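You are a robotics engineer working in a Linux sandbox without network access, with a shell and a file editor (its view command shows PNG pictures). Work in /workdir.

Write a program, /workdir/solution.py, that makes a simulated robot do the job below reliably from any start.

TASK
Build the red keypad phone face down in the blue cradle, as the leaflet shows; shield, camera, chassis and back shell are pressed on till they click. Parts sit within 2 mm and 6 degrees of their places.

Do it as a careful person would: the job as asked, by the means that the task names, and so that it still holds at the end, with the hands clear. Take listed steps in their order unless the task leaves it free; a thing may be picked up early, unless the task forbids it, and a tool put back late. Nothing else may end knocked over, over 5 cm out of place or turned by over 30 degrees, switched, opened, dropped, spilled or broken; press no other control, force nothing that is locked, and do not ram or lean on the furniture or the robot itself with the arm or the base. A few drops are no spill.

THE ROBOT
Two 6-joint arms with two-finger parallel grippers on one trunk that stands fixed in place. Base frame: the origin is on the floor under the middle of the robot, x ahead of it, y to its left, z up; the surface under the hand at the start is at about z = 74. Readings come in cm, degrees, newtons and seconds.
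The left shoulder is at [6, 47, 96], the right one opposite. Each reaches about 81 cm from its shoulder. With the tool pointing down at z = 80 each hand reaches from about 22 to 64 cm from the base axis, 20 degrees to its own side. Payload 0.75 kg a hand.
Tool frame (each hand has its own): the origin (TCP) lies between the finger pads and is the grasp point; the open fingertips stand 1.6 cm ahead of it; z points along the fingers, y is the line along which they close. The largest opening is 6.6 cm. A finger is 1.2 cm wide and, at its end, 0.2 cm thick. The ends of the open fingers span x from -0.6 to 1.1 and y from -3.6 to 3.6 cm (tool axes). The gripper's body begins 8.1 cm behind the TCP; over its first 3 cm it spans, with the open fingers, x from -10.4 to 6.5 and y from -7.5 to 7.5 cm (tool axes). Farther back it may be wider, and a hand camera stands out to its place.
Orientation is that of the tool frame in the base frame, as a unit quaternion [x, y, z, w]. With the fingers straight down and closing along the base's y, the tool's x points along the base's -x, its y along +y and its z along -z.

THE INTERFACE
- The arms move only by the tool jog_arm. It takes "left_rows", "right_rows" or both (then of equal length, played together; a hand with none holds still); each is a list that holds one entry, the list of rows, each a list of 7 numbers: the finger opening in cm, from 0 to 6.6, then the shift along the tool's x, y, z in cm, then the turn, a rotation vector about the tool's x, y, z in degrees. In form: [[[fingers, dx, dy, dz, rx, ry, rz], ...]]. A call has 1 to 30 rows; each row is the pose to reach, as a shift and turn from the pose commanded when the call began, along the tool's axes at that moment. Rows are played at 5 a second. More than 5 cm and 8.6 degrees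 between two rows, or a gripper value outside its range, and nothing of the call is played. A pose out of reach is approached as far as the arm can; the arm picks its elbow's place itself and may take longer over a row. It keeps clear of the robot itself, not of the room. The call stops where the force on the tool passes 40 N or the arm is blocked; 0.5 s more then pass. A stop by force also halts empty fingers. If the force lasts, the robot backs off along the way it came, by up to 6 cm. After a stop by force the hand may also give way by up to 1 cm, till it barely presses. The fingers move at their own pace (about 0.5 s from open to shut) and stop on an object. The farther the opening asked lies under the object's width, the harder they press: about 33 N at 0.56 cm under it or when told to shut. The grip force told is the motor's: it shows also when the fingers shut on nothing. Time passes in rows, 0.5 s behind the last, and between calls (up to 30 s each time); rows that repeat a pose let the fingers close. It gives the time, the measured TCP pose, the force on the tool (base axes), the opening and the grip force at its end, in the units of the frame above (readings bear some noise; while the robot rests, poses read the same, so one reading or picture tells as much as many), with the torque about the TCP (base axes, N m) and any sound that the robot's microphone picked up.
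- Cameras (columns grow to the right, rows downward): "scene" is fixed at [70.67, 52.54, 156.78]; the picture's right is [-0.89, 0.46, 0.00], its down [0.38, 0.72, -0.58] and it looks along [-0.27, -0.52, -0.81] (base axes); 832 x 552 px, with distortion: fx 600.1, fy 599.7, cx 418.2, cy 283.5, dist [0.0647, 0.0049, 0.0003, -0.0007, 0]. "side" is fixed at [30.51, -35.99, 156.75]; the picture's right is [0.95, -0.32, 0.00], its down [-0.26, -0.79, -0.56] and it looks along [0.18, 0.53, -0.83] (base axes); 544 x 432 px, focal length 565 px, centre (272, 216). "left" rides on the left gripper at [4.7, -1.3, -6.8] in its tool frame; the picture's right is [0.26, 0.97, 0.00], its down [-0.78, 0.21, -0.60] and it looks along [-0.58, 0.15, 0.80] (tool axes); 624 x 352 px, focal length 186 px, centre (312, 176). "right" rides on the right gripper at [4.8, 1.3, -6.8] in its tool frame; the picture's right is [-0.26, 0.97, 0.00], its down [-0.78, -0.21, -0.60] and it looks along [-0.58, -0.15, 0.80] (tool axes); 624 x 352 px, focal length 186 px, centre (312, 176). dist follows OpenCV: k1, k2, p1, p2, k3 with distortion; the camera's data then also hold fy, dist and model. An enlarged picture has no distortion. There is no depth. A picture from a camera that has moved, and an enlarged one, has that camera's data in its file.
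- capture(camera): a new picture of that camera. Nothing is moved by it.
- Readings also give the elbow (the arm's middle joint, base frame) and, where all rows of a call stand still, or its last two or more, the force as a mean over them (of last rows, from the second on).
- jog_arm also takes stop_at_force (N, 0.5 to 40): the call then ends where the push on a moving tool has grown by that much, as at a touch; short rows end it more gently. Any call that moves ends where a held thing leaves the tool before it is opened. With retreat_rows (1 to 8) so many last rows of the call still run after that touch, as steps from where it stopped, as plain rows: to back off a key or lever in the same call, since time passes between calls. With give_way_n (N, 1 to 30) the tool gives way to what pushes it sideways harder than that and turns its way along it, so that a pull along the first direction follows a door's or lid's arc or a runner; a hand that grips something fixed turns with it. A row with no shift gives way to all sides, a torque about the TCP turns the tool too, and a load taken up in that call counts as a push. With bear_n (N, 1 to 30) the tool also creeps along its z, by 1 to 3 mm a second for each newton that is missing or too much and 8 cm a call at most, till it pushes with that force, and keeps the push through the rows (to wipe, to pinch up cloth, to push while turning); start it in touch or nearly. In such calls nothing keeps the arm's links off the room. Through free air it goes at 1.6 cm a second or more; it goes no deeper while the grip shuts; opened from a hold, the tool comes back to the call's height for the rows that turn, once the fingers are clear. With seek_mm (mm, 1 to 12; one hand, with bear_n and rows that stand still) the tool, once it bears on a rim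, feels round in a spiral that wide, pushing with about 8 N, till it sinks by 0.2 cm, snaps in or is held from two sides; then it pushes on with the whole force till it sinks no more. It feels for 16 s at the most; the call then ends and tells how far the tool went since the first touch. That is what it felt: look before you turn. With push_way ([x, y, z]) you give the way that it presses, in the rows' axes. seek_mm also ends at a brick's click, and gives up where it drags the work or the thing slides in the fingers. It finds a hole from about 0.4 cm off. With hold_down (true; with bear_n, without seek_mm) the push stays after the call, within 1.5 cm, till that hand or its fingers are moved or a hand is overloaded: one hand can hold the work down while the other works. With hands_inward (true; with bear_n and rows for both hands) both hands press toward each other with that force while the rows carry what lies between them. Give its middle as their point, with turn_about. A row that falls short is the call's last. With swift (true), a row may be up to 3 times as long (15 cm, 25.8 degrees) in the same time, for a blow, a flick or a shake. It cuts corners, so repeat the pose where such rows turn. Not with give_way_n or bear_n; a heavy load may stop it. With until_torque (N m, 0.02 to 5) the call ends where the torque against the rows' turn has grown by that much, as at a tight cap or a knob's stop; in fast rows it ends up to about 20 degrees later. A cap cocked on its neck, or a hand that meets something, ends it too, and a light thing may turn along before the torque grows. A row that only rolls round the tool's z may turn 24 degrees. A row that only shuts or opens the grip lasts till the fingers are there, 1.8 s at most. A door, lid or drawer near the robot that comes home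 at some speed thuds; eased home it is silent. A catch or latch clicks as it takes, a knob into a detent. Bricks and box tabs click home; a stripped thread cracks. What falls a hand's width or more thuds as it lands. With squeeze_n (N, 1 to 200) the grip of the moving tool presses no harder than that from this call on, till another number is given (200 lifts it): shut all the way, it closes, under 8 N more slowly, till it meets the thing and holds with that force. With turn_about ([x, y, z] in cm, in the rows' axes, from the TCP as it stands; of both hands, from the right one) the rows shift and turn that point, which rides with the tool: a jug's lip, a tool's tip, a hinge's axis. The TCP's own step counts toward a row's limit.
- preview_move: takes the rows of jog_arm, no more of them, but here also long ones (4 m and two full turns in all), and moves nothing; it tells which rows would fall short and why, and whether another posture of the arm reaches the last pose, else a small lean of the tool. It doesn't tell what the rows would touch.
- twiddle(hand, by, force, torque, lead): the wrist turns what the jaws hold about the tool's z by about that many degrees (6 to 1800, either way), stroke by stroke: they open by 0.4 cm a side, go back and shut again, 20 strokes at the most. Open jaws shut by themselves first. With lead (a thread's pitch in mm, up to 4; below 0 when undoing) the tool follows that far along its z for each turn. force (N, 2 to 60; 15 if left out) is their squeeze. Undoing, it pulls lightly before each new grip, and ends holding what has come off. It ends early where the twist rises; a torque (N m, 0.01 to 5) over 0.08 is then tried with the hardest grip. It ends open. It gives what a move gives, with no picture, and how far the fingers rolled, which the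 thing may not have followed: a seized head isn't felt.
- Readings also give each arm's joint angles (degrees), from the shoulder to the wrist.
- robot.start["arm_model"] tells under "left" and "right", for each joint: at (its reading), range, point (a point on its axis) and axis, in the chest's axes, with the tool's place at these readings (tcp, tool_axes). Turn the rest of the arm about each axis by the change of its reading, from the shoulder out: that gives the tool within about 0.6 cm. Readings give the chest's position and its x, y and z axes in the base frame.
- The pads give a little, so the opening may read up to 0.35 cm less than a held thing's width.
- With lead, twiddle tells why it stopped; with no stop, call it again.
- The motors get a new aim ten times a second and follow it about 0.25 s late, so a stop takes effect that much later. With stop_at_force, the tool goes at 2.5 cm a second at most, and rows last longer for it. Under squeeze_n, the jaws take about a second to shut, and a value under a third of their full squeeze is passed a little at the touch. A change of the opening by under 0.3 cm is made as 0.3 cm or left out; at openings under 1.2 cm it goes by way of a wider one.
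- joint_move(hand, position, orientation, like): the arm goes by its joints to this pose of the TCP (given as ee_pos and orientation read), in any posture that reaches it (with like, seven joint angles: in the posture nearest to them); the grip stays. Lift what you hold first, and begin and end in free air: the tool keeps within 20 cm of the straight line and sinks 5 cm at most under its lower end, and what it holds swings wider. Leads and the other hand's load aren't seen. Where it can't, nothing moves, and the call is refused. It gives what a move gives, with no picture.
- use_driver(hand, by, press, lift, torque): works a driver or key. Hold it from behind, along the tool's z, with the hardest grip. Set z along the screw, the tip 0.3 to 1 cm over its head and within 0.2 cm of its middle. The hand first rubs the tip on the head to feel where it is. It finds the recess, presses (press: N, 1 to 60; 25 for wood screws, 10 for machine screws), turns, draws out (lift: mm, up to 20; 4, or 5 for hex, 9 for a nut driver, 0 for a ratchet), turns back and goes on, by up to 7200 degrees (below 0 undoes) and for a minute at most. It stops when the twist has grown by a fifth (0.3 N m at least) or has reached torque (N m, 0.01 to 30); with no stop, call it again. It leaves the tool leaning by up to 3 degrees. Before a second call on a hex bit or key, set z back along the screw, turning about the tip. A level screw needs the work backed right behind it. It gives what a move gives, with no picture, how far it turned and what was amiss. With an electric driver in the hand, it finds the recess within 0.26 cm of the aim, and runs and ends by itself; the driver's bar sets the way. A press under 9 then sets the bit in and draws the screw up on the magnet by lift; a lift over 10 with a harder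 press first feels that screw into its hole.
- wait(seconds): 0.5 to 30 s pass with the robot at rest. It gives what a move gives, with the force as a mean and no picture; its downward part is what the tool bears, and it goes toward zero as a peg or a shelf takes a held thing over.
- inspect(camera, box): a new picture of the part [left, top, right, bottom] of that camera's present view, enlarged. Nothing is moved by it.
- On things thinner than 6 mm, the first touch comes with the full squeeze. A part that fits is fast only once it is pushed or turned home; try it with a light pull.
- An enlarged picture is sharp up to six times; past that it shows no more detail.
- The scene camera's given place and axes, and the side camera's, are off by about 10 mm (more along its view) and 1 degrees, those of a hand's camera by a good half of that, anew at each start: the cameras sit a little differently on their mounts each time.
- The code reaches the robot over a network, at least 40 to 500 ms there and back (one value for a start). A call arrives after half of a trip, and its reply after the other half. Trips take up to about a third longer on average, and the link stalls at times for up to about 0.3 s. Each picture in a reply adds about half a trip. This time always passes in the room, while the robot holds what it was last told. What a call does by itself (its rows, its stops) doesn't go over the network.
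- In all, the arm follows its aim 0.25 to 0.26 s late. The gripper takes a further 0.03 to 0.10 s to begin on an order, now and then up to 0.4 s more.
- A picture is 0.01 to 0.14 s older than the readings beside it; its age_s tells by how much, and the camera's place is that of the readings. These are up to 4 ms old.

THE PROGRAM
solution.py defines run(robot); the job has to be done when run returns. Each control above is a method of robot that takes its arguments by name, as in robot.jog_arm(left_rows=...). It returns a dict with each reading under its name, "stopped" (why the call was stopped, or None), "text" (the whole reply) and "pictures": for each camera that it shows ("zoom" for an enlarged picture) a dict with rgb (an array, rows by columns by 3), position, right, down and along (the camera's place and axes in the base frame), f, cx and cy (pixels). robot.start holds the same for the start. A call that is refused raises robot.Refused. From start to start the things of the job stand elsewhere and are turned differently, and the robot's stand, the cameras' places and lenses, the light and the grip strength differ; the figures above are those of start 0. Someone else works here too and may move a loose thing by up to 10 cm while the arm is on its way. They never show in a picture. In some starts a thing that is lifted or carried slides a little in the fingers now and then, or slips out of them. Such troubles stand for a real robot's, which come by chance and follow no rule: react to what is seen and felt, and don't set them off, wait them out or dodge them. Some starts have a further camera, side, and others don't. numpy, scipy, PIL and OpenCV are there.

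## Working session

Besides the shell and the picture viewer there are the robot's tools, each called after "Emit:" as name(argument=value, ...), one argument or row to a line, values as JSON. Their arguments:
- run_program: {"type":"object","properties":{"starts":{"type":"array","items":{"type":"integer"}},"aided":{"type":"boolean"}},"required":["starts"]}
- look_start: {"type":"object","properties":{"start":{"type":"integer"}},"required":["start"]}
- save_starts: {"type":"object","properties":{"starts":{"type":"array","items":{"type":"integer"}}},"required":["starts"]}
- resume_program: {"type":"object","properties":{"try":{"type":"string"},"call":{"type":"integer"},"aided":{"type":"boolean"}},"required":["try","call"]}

Start 0 reads:
t: 0.0
left_ee_pos: [40.44, 35.97, 99.82]
left_orientation: [0.001, 1.0, 0.002, -0.004]
left_ft_force: [-1.4, -0.2, -0.2]
left_torque: [0.03, 0.02, 0.0]
left_finger_gap: 6.59
left_grasp_force: 0.0
left_joint angles: [17.8, 2.0, 0.0, 99.5, 0.0, 79.1, 17.6]
left_elbow: [12.58, 44.91, 125.78]
right_ee_pos: [34.89, -5.91, 98.79]
right_orientation: [-0.001, 1.0, -0.006, -0.004]
right_ft_force: [0.3, 0.1, 0.0]
right_torque: [0.03, -0.02, 0.0]
right_finger_gap: 6.59
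right_grasp_force: 0.1
right_joint angles: [54.9, 30.9, 0.0, 59.0, 0.0, 90.9, 54.8]
right_elbow: [17.79, -30.19, 118.71]
chest position: [-0.01, -0.01, 96.01]
chest axes: [[1.0, 0.0, 0.0], [0.0, 1.0, 0.0], [0.0, 0.0, 1.0]]
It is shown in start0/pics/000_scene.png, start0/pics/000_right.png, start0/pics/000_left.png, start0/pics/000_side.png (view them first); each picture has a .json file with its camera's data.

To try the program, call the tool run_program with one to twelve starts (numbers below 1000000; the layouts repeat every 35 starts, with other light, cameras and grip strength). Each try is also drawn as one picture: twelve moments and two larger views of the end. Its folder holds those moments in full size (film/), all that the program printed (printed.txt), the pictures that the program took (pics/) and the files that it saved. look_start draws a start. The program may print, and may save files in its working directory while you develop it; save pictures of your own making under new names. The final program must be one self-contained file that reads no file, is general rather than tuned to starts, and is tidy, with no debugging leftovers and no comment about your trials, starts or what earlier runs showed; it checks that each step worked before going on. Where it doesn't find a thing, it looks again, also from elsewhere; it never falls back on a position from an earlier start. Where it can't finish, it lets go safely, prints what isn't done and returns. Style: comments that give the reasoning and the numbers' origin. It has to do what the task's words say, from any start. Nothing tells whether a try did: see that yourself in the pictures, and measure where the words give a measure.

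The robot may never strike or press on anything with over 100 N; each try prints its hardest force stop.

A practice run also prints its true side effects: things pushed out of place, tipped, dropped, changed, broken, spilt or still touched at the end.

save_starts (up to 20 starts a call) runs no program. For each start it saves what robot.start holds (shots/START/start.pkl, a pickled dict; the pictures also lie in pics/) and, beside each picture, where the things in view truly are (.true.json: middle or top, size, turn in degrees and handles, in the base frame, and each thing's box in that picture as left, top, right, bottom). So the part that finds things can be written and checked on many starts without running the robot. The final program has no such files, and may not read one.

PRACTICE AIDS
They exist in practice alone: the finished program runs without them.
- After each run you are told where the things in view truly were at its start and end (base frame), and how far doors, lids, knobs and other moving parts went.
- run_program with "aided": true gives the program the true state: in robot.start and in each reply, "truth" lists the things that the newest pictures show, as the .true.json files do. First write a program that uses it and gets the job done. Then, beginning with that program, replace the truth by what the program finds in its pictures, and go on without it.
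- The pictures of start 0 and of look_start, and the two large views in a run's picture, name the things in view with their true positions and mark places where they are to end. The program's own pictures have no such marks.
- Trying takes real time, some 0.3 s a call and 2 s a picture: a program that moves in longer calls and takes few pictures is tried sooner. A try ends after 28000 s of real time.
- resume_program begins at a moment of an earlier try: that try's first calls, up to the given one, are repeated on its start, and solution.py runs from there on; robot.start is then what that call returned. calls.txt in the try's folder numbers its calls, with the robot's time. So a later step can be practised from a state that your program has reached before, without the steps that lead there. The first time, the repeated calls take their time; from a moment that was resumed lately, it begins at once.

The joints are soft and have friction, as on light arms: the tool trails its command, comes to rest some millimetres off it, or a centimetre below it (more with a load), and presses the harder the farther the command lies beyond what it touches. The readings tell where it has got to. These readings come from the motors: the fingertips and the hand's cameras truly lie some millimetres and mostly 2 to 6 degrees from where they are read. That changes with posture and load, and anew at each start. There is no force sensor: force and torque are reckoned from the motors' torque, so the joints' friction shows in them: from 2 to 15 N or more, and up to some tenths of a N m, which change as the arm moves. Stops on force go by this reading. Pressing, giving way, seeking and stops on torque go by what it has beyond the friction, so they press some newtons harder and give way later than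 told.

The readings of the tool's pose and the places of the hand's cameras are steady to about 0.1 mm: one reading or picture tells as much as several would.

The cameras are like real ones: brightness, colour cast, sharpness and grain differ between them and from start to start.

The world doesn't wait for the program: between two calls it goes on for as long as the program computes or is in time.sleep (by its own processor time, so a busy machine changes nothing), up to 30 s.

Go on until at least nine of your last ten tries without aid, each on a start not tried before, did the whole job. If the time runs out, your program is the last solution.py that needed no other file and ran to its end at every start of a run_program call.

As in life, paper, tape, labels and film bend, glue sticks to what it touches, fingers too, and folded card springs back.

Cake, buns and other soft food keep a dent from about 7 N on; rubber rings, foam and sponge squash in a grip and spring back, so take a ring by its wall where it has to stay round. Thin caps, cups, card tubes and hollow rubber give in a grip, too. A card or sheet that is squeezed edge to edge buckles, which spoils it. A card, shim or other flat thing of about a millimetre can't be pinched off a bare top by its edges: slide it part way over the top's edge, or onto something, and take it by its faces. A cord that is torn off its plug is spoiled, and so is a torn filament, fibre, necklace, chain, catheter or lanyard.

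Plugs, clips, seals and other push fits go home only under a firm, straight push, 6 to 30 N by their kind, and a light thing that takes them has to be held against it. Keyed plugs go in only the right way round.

```bash
cd /workdir; ls -laR . | head -60; nproc; free -g; python3 -V; python3 -c "import cv2, numpy, scipy; print(cv2.__version__, numpy.__version__, scipy.__version__)"
```

```text
.:
total 16
drwxr-xr-x  4 agent agent 4096 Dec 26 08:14 .
drwxr-xr-x 22 root  root  4096 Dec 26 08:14 ..
drwxr-xr-x  2 agent agent 4096 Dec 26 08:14 pics
drwxr-xr-x  3 agent agent 4096 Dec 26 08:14 start0

./pics:
total 8
drwxr-xr-x 2 agent agent 4096 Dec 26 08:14 .
drwxr-xr-x 4 agent agent 4096 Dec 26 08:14 ..

./start0:
total 12
drwxr-xr-x 3 agent agent 4096 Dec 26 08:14 .
drwxr-xr-x 4 agent agent 4096 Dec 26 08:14 ..
drwxr-xr-x 2 agent agent 4096 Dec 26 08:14 pics

./start0/pics:
total 1756
drwxr-xr-x 2 agent agent   4096 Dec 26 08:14 .
drwxr-xr-x 3 agent agent   4096 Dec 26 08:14 ..
-rw-r--r-- 1 agent agent    194 Jan  1  1970 000_left.json
-rw-r--r-- 1 agent agent 341121 Jan  1  1970 000_left.png
-rw-r--r-- 1 agent agent    197 Jan  1  1970 000_right.json
-rw-r--r-- 1 agent agent 322130 Jan  1  1970 000_right.png
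-rw-r--r-- 1 agent agent    274 Jan  1  1970 000_scene.json
-rw-r--r-- 1 agent agent 704380 Jan  1  1970 000_scene.png
-rw-r--r-- 1 agent agent    196 Jan  1  1970 000_side.json
-rw-r--r-- 1 agent agent 400848 Jan  1  1970 000_side.png
2
               total        used        free      shared  buff/cache   available
Mem:               3           0           3           0           0           3
Swap:              0           0           0
Python 3.13.15
4.12.0 2.3.5 1.16.1
```

View /workdir/start0/pics/000_scene.png

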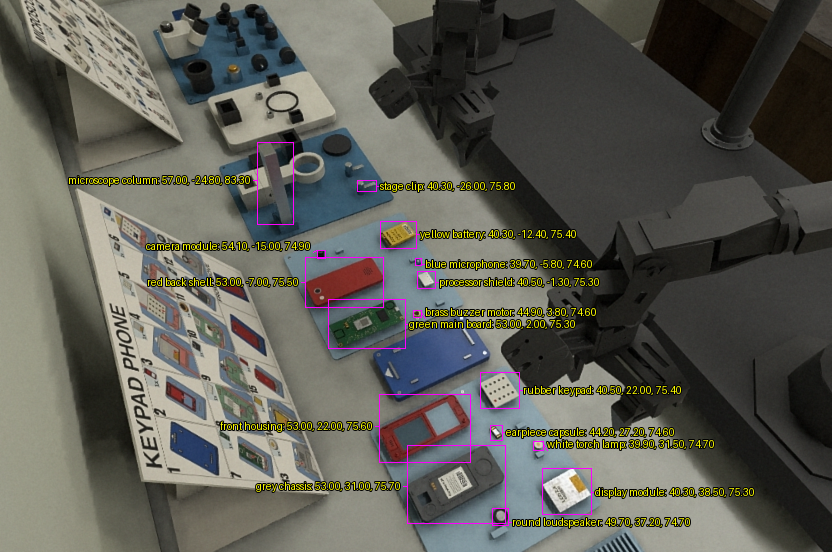

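View /workdir/start0/pics/000_right.png

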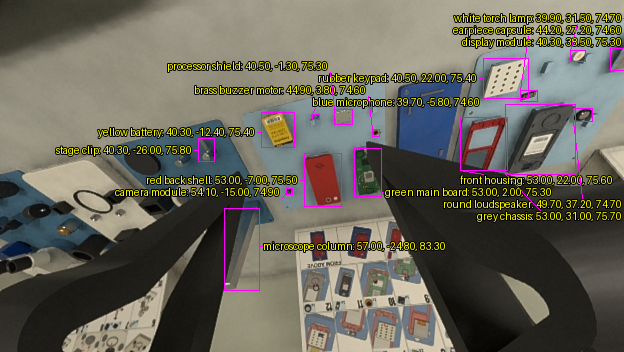

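View /workdir/start0/pics/000_left.png

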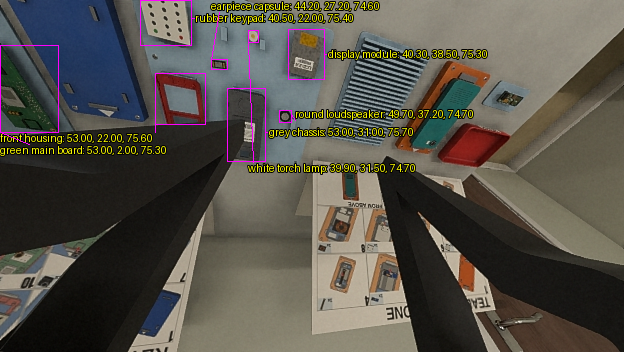

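View /workdir/start0/pics/000_side.png

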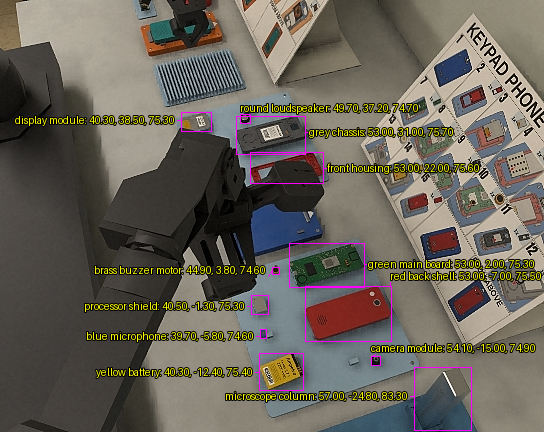

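Emit:
save_starts(
  starts=[0,1,2,3,4,5,6,7,8,9,10,11,12,13,14,15,16,17,18,19],
)

```text
shots/0: start.pkl, pics/000_scene.true.json, pics/000_right.true.json, pics/000_left.true.json, pics/000_side.true.json
shots/1: start.pkl, pics/000_scene.true.json, pics/000_right.true.json, pics/000_left.true.json, pics/000_side.true.json
shots/2: start.pkl, pics/000_scene.true.json, pics/000_right.true.json, pics/000_left.true.json, pics/000_side.true.json
shots/3: start.pkl, pics/000_scene.true.json, pics/000_right.true.json, pics/000_left.true.json, pics/000_side.true.json
shots/4: start.pkl, pics/000_scene.true.json, pics/000_right.true.json, pics/000_left.true.json, pics/000_side.true.json
shots/5: start.pkl, pics/000_scene.true.json, pics/000_right.true.json, pics/000_left.true.json, pics/000_side.true.json
shots/6: start.pkl, pics/000_scene.true.json, pics/000_right.true.json, pics/000_left.true.json, pics/000_side.true.json
shots/7: start.pkl, pics/000_scene.true.json, pics/000_right.true.json, pics/000_left.true.json, pics/000_side.true.json
shots/8: start.pkl, pics/000_scene.true.json, pics/000_right.true.json, pics/000_left.true.json, pics/000_side.true.json
shots/9: start.pkl, pics/000_scene.true.json, pics/000_right.true.json, pics/000_left.true.json, pics/000_side.true.json
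shots/10: start.pkl, pics/000_scene.true.json, pics/000_right.true.json, pics/000_left.true.json, pics/000_side.true.json
shots/11: start.pkl, pics/000_scene.true.json, pics/000_right.true.json, pics/000_left.true.json, pics/000_side.true.json
shots/12: start.pkl, pics/000_scene.true.json, pics/000_right.true.json, pics/000_left.true.json, pics/000_side.true.json
shots/13: start.pkl, pics/000_scene.true.json, pics/000_right.true.json, pics/000_left.true.json, pics/000_side.true.json
shots/14: start.pkl, pics/000_scene.true.json, pics/000_right.true.json, pics/000_left.true.json, pics/000_side.true.json
shots/15: start.pkl, pics/000_scene.true.json, pics/000_right.true.json, pics/000_left.true.json, pics/000_side.true.json
shots/16: start.pkl, pics/000_scene.true.json, pics/000_right.true.json, pics/000_left.true.json, pics/000_side.true.json
shots/17: start.pkl, pics/000_scene.true.json, pics/000_right.true.json, pics/000_left.true.json, pics/000_side.true.json
shots/18: start.pkl, pics/000_scene.true.json, pics/000_right.true.json, pics/000_left.true.json, pics/000_side.true.json
shots/19: start.pkl, pics/000_scene.true.json, pics/000_right.true.json, pics/000_left.true.json, pics/000_side.true.json
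```

```bash
cd /workdir; cat start0/pics/*.json; ls -R shots | head -40
```

```text
{"position": [35.74, 34.73, 106.57], "right": [-0.255, 0.9669, 0.0068], "down": [0.7806, 0.2017, 0.5915], "along": [0.5706, 0.156, -0.8063], "f": 186.1, "cx": 312.0, "cy": 176.0, "age_s": 0.024}{"position": [30.15, -4.53, 105.68], "right": [0.2541, 0.9671, -0.0105], "down": [0.7796, -0.1984, 0.594], "along": [0.5724, -0.1591, -0.8044], "f": 186.1, "cx": 312.0, "cy": 176.0, "age_s": 0.033}{"position": [70.67, 52.54, 156.78], "right": [-0.8861, 0.4635, 0.0], "down": [0.3762, 0.7192, -0.5842], "along": [-0.2708, -0.5176, -0.8116], "f": 600.1, "cx": 418.2, "cy": 283.5, "fy": 599.7, "dist": [0.0647, 0.0049, 0.0003, -0.0007, 0], "model": "radial", "age_s": 0.088}{"position": [30.51, -35.99, 156.75], "right": [0.9485, -0.3168, 0.0], "down": [-0.2628, -0.7869, -0.5583], "along": [0.1769, 0.5296, -0.8296], "f": 565.4, "cx": 272.0, "cy": 216.0, "age_s": 0.11}shots:
0
1
10
11
12
13
14
15
16
17
18
19
2
3
4
5
6
7
8
9

shots/0:
pics
start.pkl

shots/0/pics:
000_left.json
000_left.png
000_left.true.json
000_right.json
000_right.png
000_right.true.json
000_scene.json
000_scene.png
000_scene.true.json
000_side.json
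000_side.png
000_side.true.json
```

```bash
cd /workdir; cat shots/0/pics/000_scene.true.json; echo; python3 -c "
import pickle
d=pickle.load(open('shots/0/start.pkl','rb'))
for k,v in d.items():
    if k=='pictures':
        for c,p in v.items(): print(c,{a:(b.shape if a=='rgb' else b) for a,b in p.items()})
    else: print(k,repr(v))
"
```

```text
{"time_s": 0.0, "things": [{"name": "front housing", "centre": [53.0, 22.0, 75.6], "size": [5.4, 12.4, 1.0], "yaw": -90.0, "tilt": 0, "foot_top_z": [75.1, 76.1], "box": [379, 394, 470, 462]}, {"name": "display module", "centre": [40.3, 38.5, 75.3], "size": [4.0, 5.0, 0.4], "yaw": -90.0, "tilt": 0, "foot_top_z": [75.1, 75.5], "box": [542, 468, 591, 514]}, {"name": "rubber keypad", "centre": [40.5, 22.0, 75.4], "size": [4.4, 4.2, 0.6], "yaw": -90.0, "tilt": 0, "foot_top_z": [75.1, 75.7], "box": [480, 372, 519, 408]}, {"name": "earpiece capsule", "centre": [44.2, 27.2, 74.6], "size": [1.8, 0.9, 0.4], "yaw": -84.0, "tilt": 0, "foot_top_z": [74.4, 74.8], "box": [490, 425, 502, 440]}, {"name": "blue microphone", "centre": [39.7, -5.8, 74.6], "size": [1.2, 0.7, 0.4], "yaw": -101.0, "tilt": 0, "foot_top_z": [74.4, 74.8], "box": [415, 258, 421, 265]}, {"name": "green main board", "centre": [53.0, 2.0, 75.3], "size": [4.7, 11.4, 0.5], "yaw": -90.0, "tilt": 0, "foot_top_z": [75.1, 75.6], "box": [328, 299, 405, 348]}, {"name": "brass buzzer motor", "centre": [44.9, 3.8, 74.6], "size": [1.2, 1.2, 0.4], "yaw": -85.0, "tilt": 0, "foot_top_z": [74.4, 74.8], "box": [413, 310, 421, 317]}, {"name": "round loudspeaker", "centre": [49.7, 37.2, 74.7], "size": [2.0, 2.0, 0.5], "yaw": -84.0, "tilt": 0, "foot_top_z": [74.4, 74.9], "box": [492, 508, 508, 525]}, {"name": "white torch lamp", "centre": [39.9, 31.5, 74.7], "size": [1.2, 1.2, 0.6], "yaw":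 -92.0, "tilt": 0, "foot_top_z": [74.4, 74.9], "box": [533, 441, 543, 450]}, {"name": "yellow battery", "centre": [40.3, -12.4, 75.4], "size": [3.6, 5.4, 0.6], "yaw": -86.0, "tilt": 0, "foot_top_z": [75.1, 75.7], "box": [380, 221, 416, 248]}, {"name": "processor shield", "centre": [40.5, -1.3, 75.3], "size": [2.6, 1.8, 0.4], "yaw": -90.0, "tilt": 0, "foot_top_z": [75.1, 75.5], "box": [417, 271, 435, 288]}, {"name": "camera module", "centre": [54.1, -15.0, 74.9], "size": [1.2, 1.2, 1.0], "yaw": -112.0, "tilt": 0, "foot_top_z": [74.4, 75.4], "box": [317, 250, 325, 258]}, {"name": "grey chassis", "centre": [53.0, 31.0, 75.7], "size": [5.4, 12.4, 1.1], "yaw": -90.0, "tilt": 0, "foot_top_z": [75.1, 76.2], "box": [407, 445, 505, 523]}, {"name": "red back shell", "centre": [53.0, -7.0, 75.5], "size": [5.4, 12.4, 0.8], "yaw": -90.0, "tilt": 0, "foot_top_z": [75.1, 75.9], "box": [305, 257, 383, 307]}, {"name": "stage clip", "centre": [40.3, -26.0, 75.8], "size": [1.3, 3.6, 2.5], "yaw": -90.0, "tilt": 0, "foot_top_z": [74.6, 77.1], "box": [357, 180, 376, 191]}, {"name": "microscope column", "centre": [57.0, -24.8, 83.3], "size": [3.0, 2.0, 17.8], "yaw": -90.0, "tilt": 0, "foot_top_z": [74.4, 92.2], "box": [257, 142, 293, 224]}]}
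stopped None
text 't: 0.0\nleft_ee_pos: [40.44, 35.97, 99.82]\nleft_orientation: [0.001, 1.0, 0.002, -0.004]\nleft_ft_force: [-1.4, -0.2, -0.2]\nleft_torque: [0.03, 0.02, 0.0]\nleft_finger_gap: 6.59\nleft_grasp_force: 0.0\nleft_joint angles: [17.8, 2.0, 0.0, 99.5, 0.0, 79.1, 17.6]\nleft_elbow: [12.58, 44.91, 125.78]\nright_ee_pos: [34.89, -5.91, 98.79]\nright_orientation: [-0.001, 1.0, -0.006, -0.004]\nright_ft_force: [0.3, 0.1, 0.0]\nright_torque: [0.03, -0.02, 0.0]\nright_finger_gap: 6.59\nright_grasp_force: 0.1\nright_joint angles: [54.9, 30.9, 0.0, 59.0, 0.0, 90.9, 54.8]\nright_elbow: [17.79, -30.19, 118.71]\nchest position: [-0.01, -0.01, 96.01]\nchest axes: [[1.0, 0.0, 0.0], [0.0, 1.0, 0.0], [0.0, 0.0, 1.0]]'
t 0.0
left_ee_pos [40.44, 35.97, 99.82]
left_orientation [0.001, 1.0, 0.002, -0.004]
left_ft_force [-1.4, -0.2, -0.2]
left_torque [0.03, 0.02, 0.0]
left_finger_gap 6.59
left_grasp_force 0.0
left_joint angles [17.8, 2.0, 0.0, 99.5, 0.0, 79.1, 17.6]
left_elbow [12.58, 44.91, 125.78]
right_ee_pos [34.89, -5.91, 98.79]
right_orientation [-0.001, 1.0, -0.006, -0.004]
right_ft_force [0.3, 0.1, 0.0]
right_torque [0.03, -0.02, 0.0]
right_finger_gap 6.59
right_grasp_force 0.1
right_joint angles [54.9, 30.9, 0.0, 59.0, 0.0, 90.9, 54.8]
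right_elbow [17.79, -30.19, 118.71]
chest position [-0.01, -0.01, 96.01]
chest axes [[1.0, 0.0, 0.0], [0.0, 1.0, 0.0], [0.0, 0.0, 1.0]]
scene {'position': array([ 70.67,  52.54, 156.78]), 'right': array([-0.8861,  0.4635,  0.    ]), 'down': array([ 0.3762,  0.7192, -0.5842]), 'along': array([-0.2708, -0.5176, -0.8116]), 'f': 600.1, 'cx': 418.2, 'cy': 283.5, 'fy': 599.7, 'dist': array([ 0.0647,  0.0049,  0.0003, -0.0007,  0.    ]), 'model': 'radial', 'age_s': 0.088, 'rgb': (552, 832, 3)}
right {'position': array([ 30.15,  -4.53, 105.68]), 'right': array([ 0.2541,  0.9671, -0.0105]), 'down': array([ 0.7796, -0.1984,  0.594 ]), 'along': array([ 0.5724, -0.1591, -0.8044]), 'f': 186.1, 'cx': 312.0, 'cy': 176.0, 'age_s': 0.033, 'rgb': (352, 624, 3)}
left {'position': array([ 35.74,  34.73, 106.57]), 'right': array([-0.255 ,  0.9669,  0.0068]), 'down': array([0.7806, 0.2017, 0.5915]), 'along': array([ 0.5706,  0.156 , -0.8063]), 'f': 186.1, 'cx': 312.0, 'cy': 176.0, 'age_s': 0.024, 'rgb': (352, 624, 3)}
side {'position': array([ 30.51, -35.99, 156.75]), 'right': array([ 0.9485, -0.3168,  0.    ]), 'down': array([-0.2628, -0.7869, -0.5583]), 'along': array([ 0.1769,  0.5296, -0.8296]), 'f': 565.4, 'cx': 272.0, 'cy': 216.0, 'age_s': 0.11, 'rgb': (432, 544, 3)}
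arm_model {'left': {'at': [17.76, 1.96, 0.0, 99.54, 0.03, 79.08, 17.63], 'range': [[-175.0, 175.0], [-104.0, 70.0], [0.0, 0.0], [2.0, 178.0], [-175.0, 175.0], [-105.0, 126.0], [-175.0, 175.0]], 'point': [[6.0, 47.0, -4.8], [6.0, 47.0, 0.0], [6.0, 47.0, 0.0], [12.65, 44.87, 29.78], [31.31, 38.89, 25.79], [40.64, 35.9, 23.8], [40.54, 35.93, 13.32]], 'axis': [[0.0, 0.0, -1.0], [0.3051, 0.9523, 0.0], [0.0, 0.0, 0.0], [0.3051, 0.9523, 0.0], [-0.9332, 0.2989, 0.1994], [0.305, 0.9524, -0.0005], [0.0099, -0.0027, 0.9999]], 'slides': [False, False, False, False, False, False, False], 'tcp': [40.45, 35.96, 3.82], 'tool_axes': [[-1.0, 0.0014, 0.0091], [0.0015, 1.0, 0.0026], [-0.0091, 0.0026, -1.0]]}, 'right': {'at': [54.91, 30.89, 0.0, 59.01, -0.01, 90.9, 54.78], 'range': [[-175.0, 175.0], [-104.0, 70.0], [0.0, 0.0], [2.0, 178.0], [-175.0, 175.0], [-105.0, 126.0], [-175.0, 175.0]], 'point': [[6.0, -47.0, -4.81], [6.0, -47.0, 0.0], [6.0, -47.0, 0.0], [17.79, -30.22, 22.69], [29.29, -13.85, 22.72], [35.04, -5.67, 22.74], [34.96, -5.79, 12.27]], 'axis': [[0.0, 0.0, 1.0], [-0.8182, 0.5749, 0.0], [0.0, 0.0, 0.0], [-0.8182, 0.5749, 0.0], [0.5749, 0.8182, 0.0017], [-0.8182, 0.5749, -0.0001], [-0.0079, -0.0114, -0.9999]], 'slides': [False, False, False, False, False, False, False], 'tcp': [34.89, -5.9, 2.77], 'tool_axes': [[-1.0, -0.0015, 0.0071], [-0.0016, 0.9999, -0.0114], [-0.0071, -0.0114, -0.9999]]}}
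```

Emit:
save_starts(
  starts=[20,21,22,23,24,25,26,27,28,29,30,31,32,33,34],
)

```text
shots/20: start.pkl, pics/000_scene.true.json, pics/000_right.true.json, pics/000_left.true.json, pics/000_side.true.json
shots/21: start.pkl, pics/000_scene.true.json, pics/000_right.true.json, pics/000_left.true.json, pics/000_side.true.json
shots/22: start.pkl, pics/000_scene.true.json, pics/000_right.true.json, pics/000_left.true.json, pics/000_side.true.json
shots/23: start.pkl, pics/000_scene.true.json, pics/000_right.true.json, pics/000_left.true.json, pics/000_side.true.json
shots/24: start.pkl, pics/000_scene.true.json, pics/000_right.true.json, pics/000_left.true.json, pics/000_side.true.json
shots/25: start.pkl, pics/000_scene.true.json, pics/000_right.true.json, pics/000_left.true.json, pics/000_side.true.json
shots/26: start.pkl, pics/000_scene.true.json, pics/000_right.true.json, pics/000_left.true.json, pics/000_side.true.json
shots/27: start.pkl, pics/000_scene.true.json, pics/000_right.true.json, pics/000_left.true.json, pics/000_side.true.json
shots/28: start.pkl, pics/000_scene.true.json, pics/000_right.true.json, pics/000_left.true.json, pics/000_side.true.json
shots/29: start.pkl, pics/000_scene.true.json, pics/000_right.true.json, pics/000_left.true.json, pics/000_side.true.json
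shots/30: start.pkl, pics/000_scene.true.json, pics/000_right.true.json, pics/000_left.true.json, pics/000_side.true.json
shots/31: start.pkl, pics/000_scene.true.json, pics/000_right.true.json, pics/000_left.true.json, pics/000_side.true.json
shots/32: start.pkl, pics/000_scene.true.json, pics/000_right.true.json, pics/000_left.true.json, pics/000_side.true.json
shots/33: start.pkl, pics/000_scene.true.json, pics/000_right.true.json, pics/000_left.true.json, pics/000_side.true.json
shots/34: start.pkl, pics/000_scene.true.json, pics/000_right.true.json, pics/000_left.true.json, pics/000_side.true.json
```

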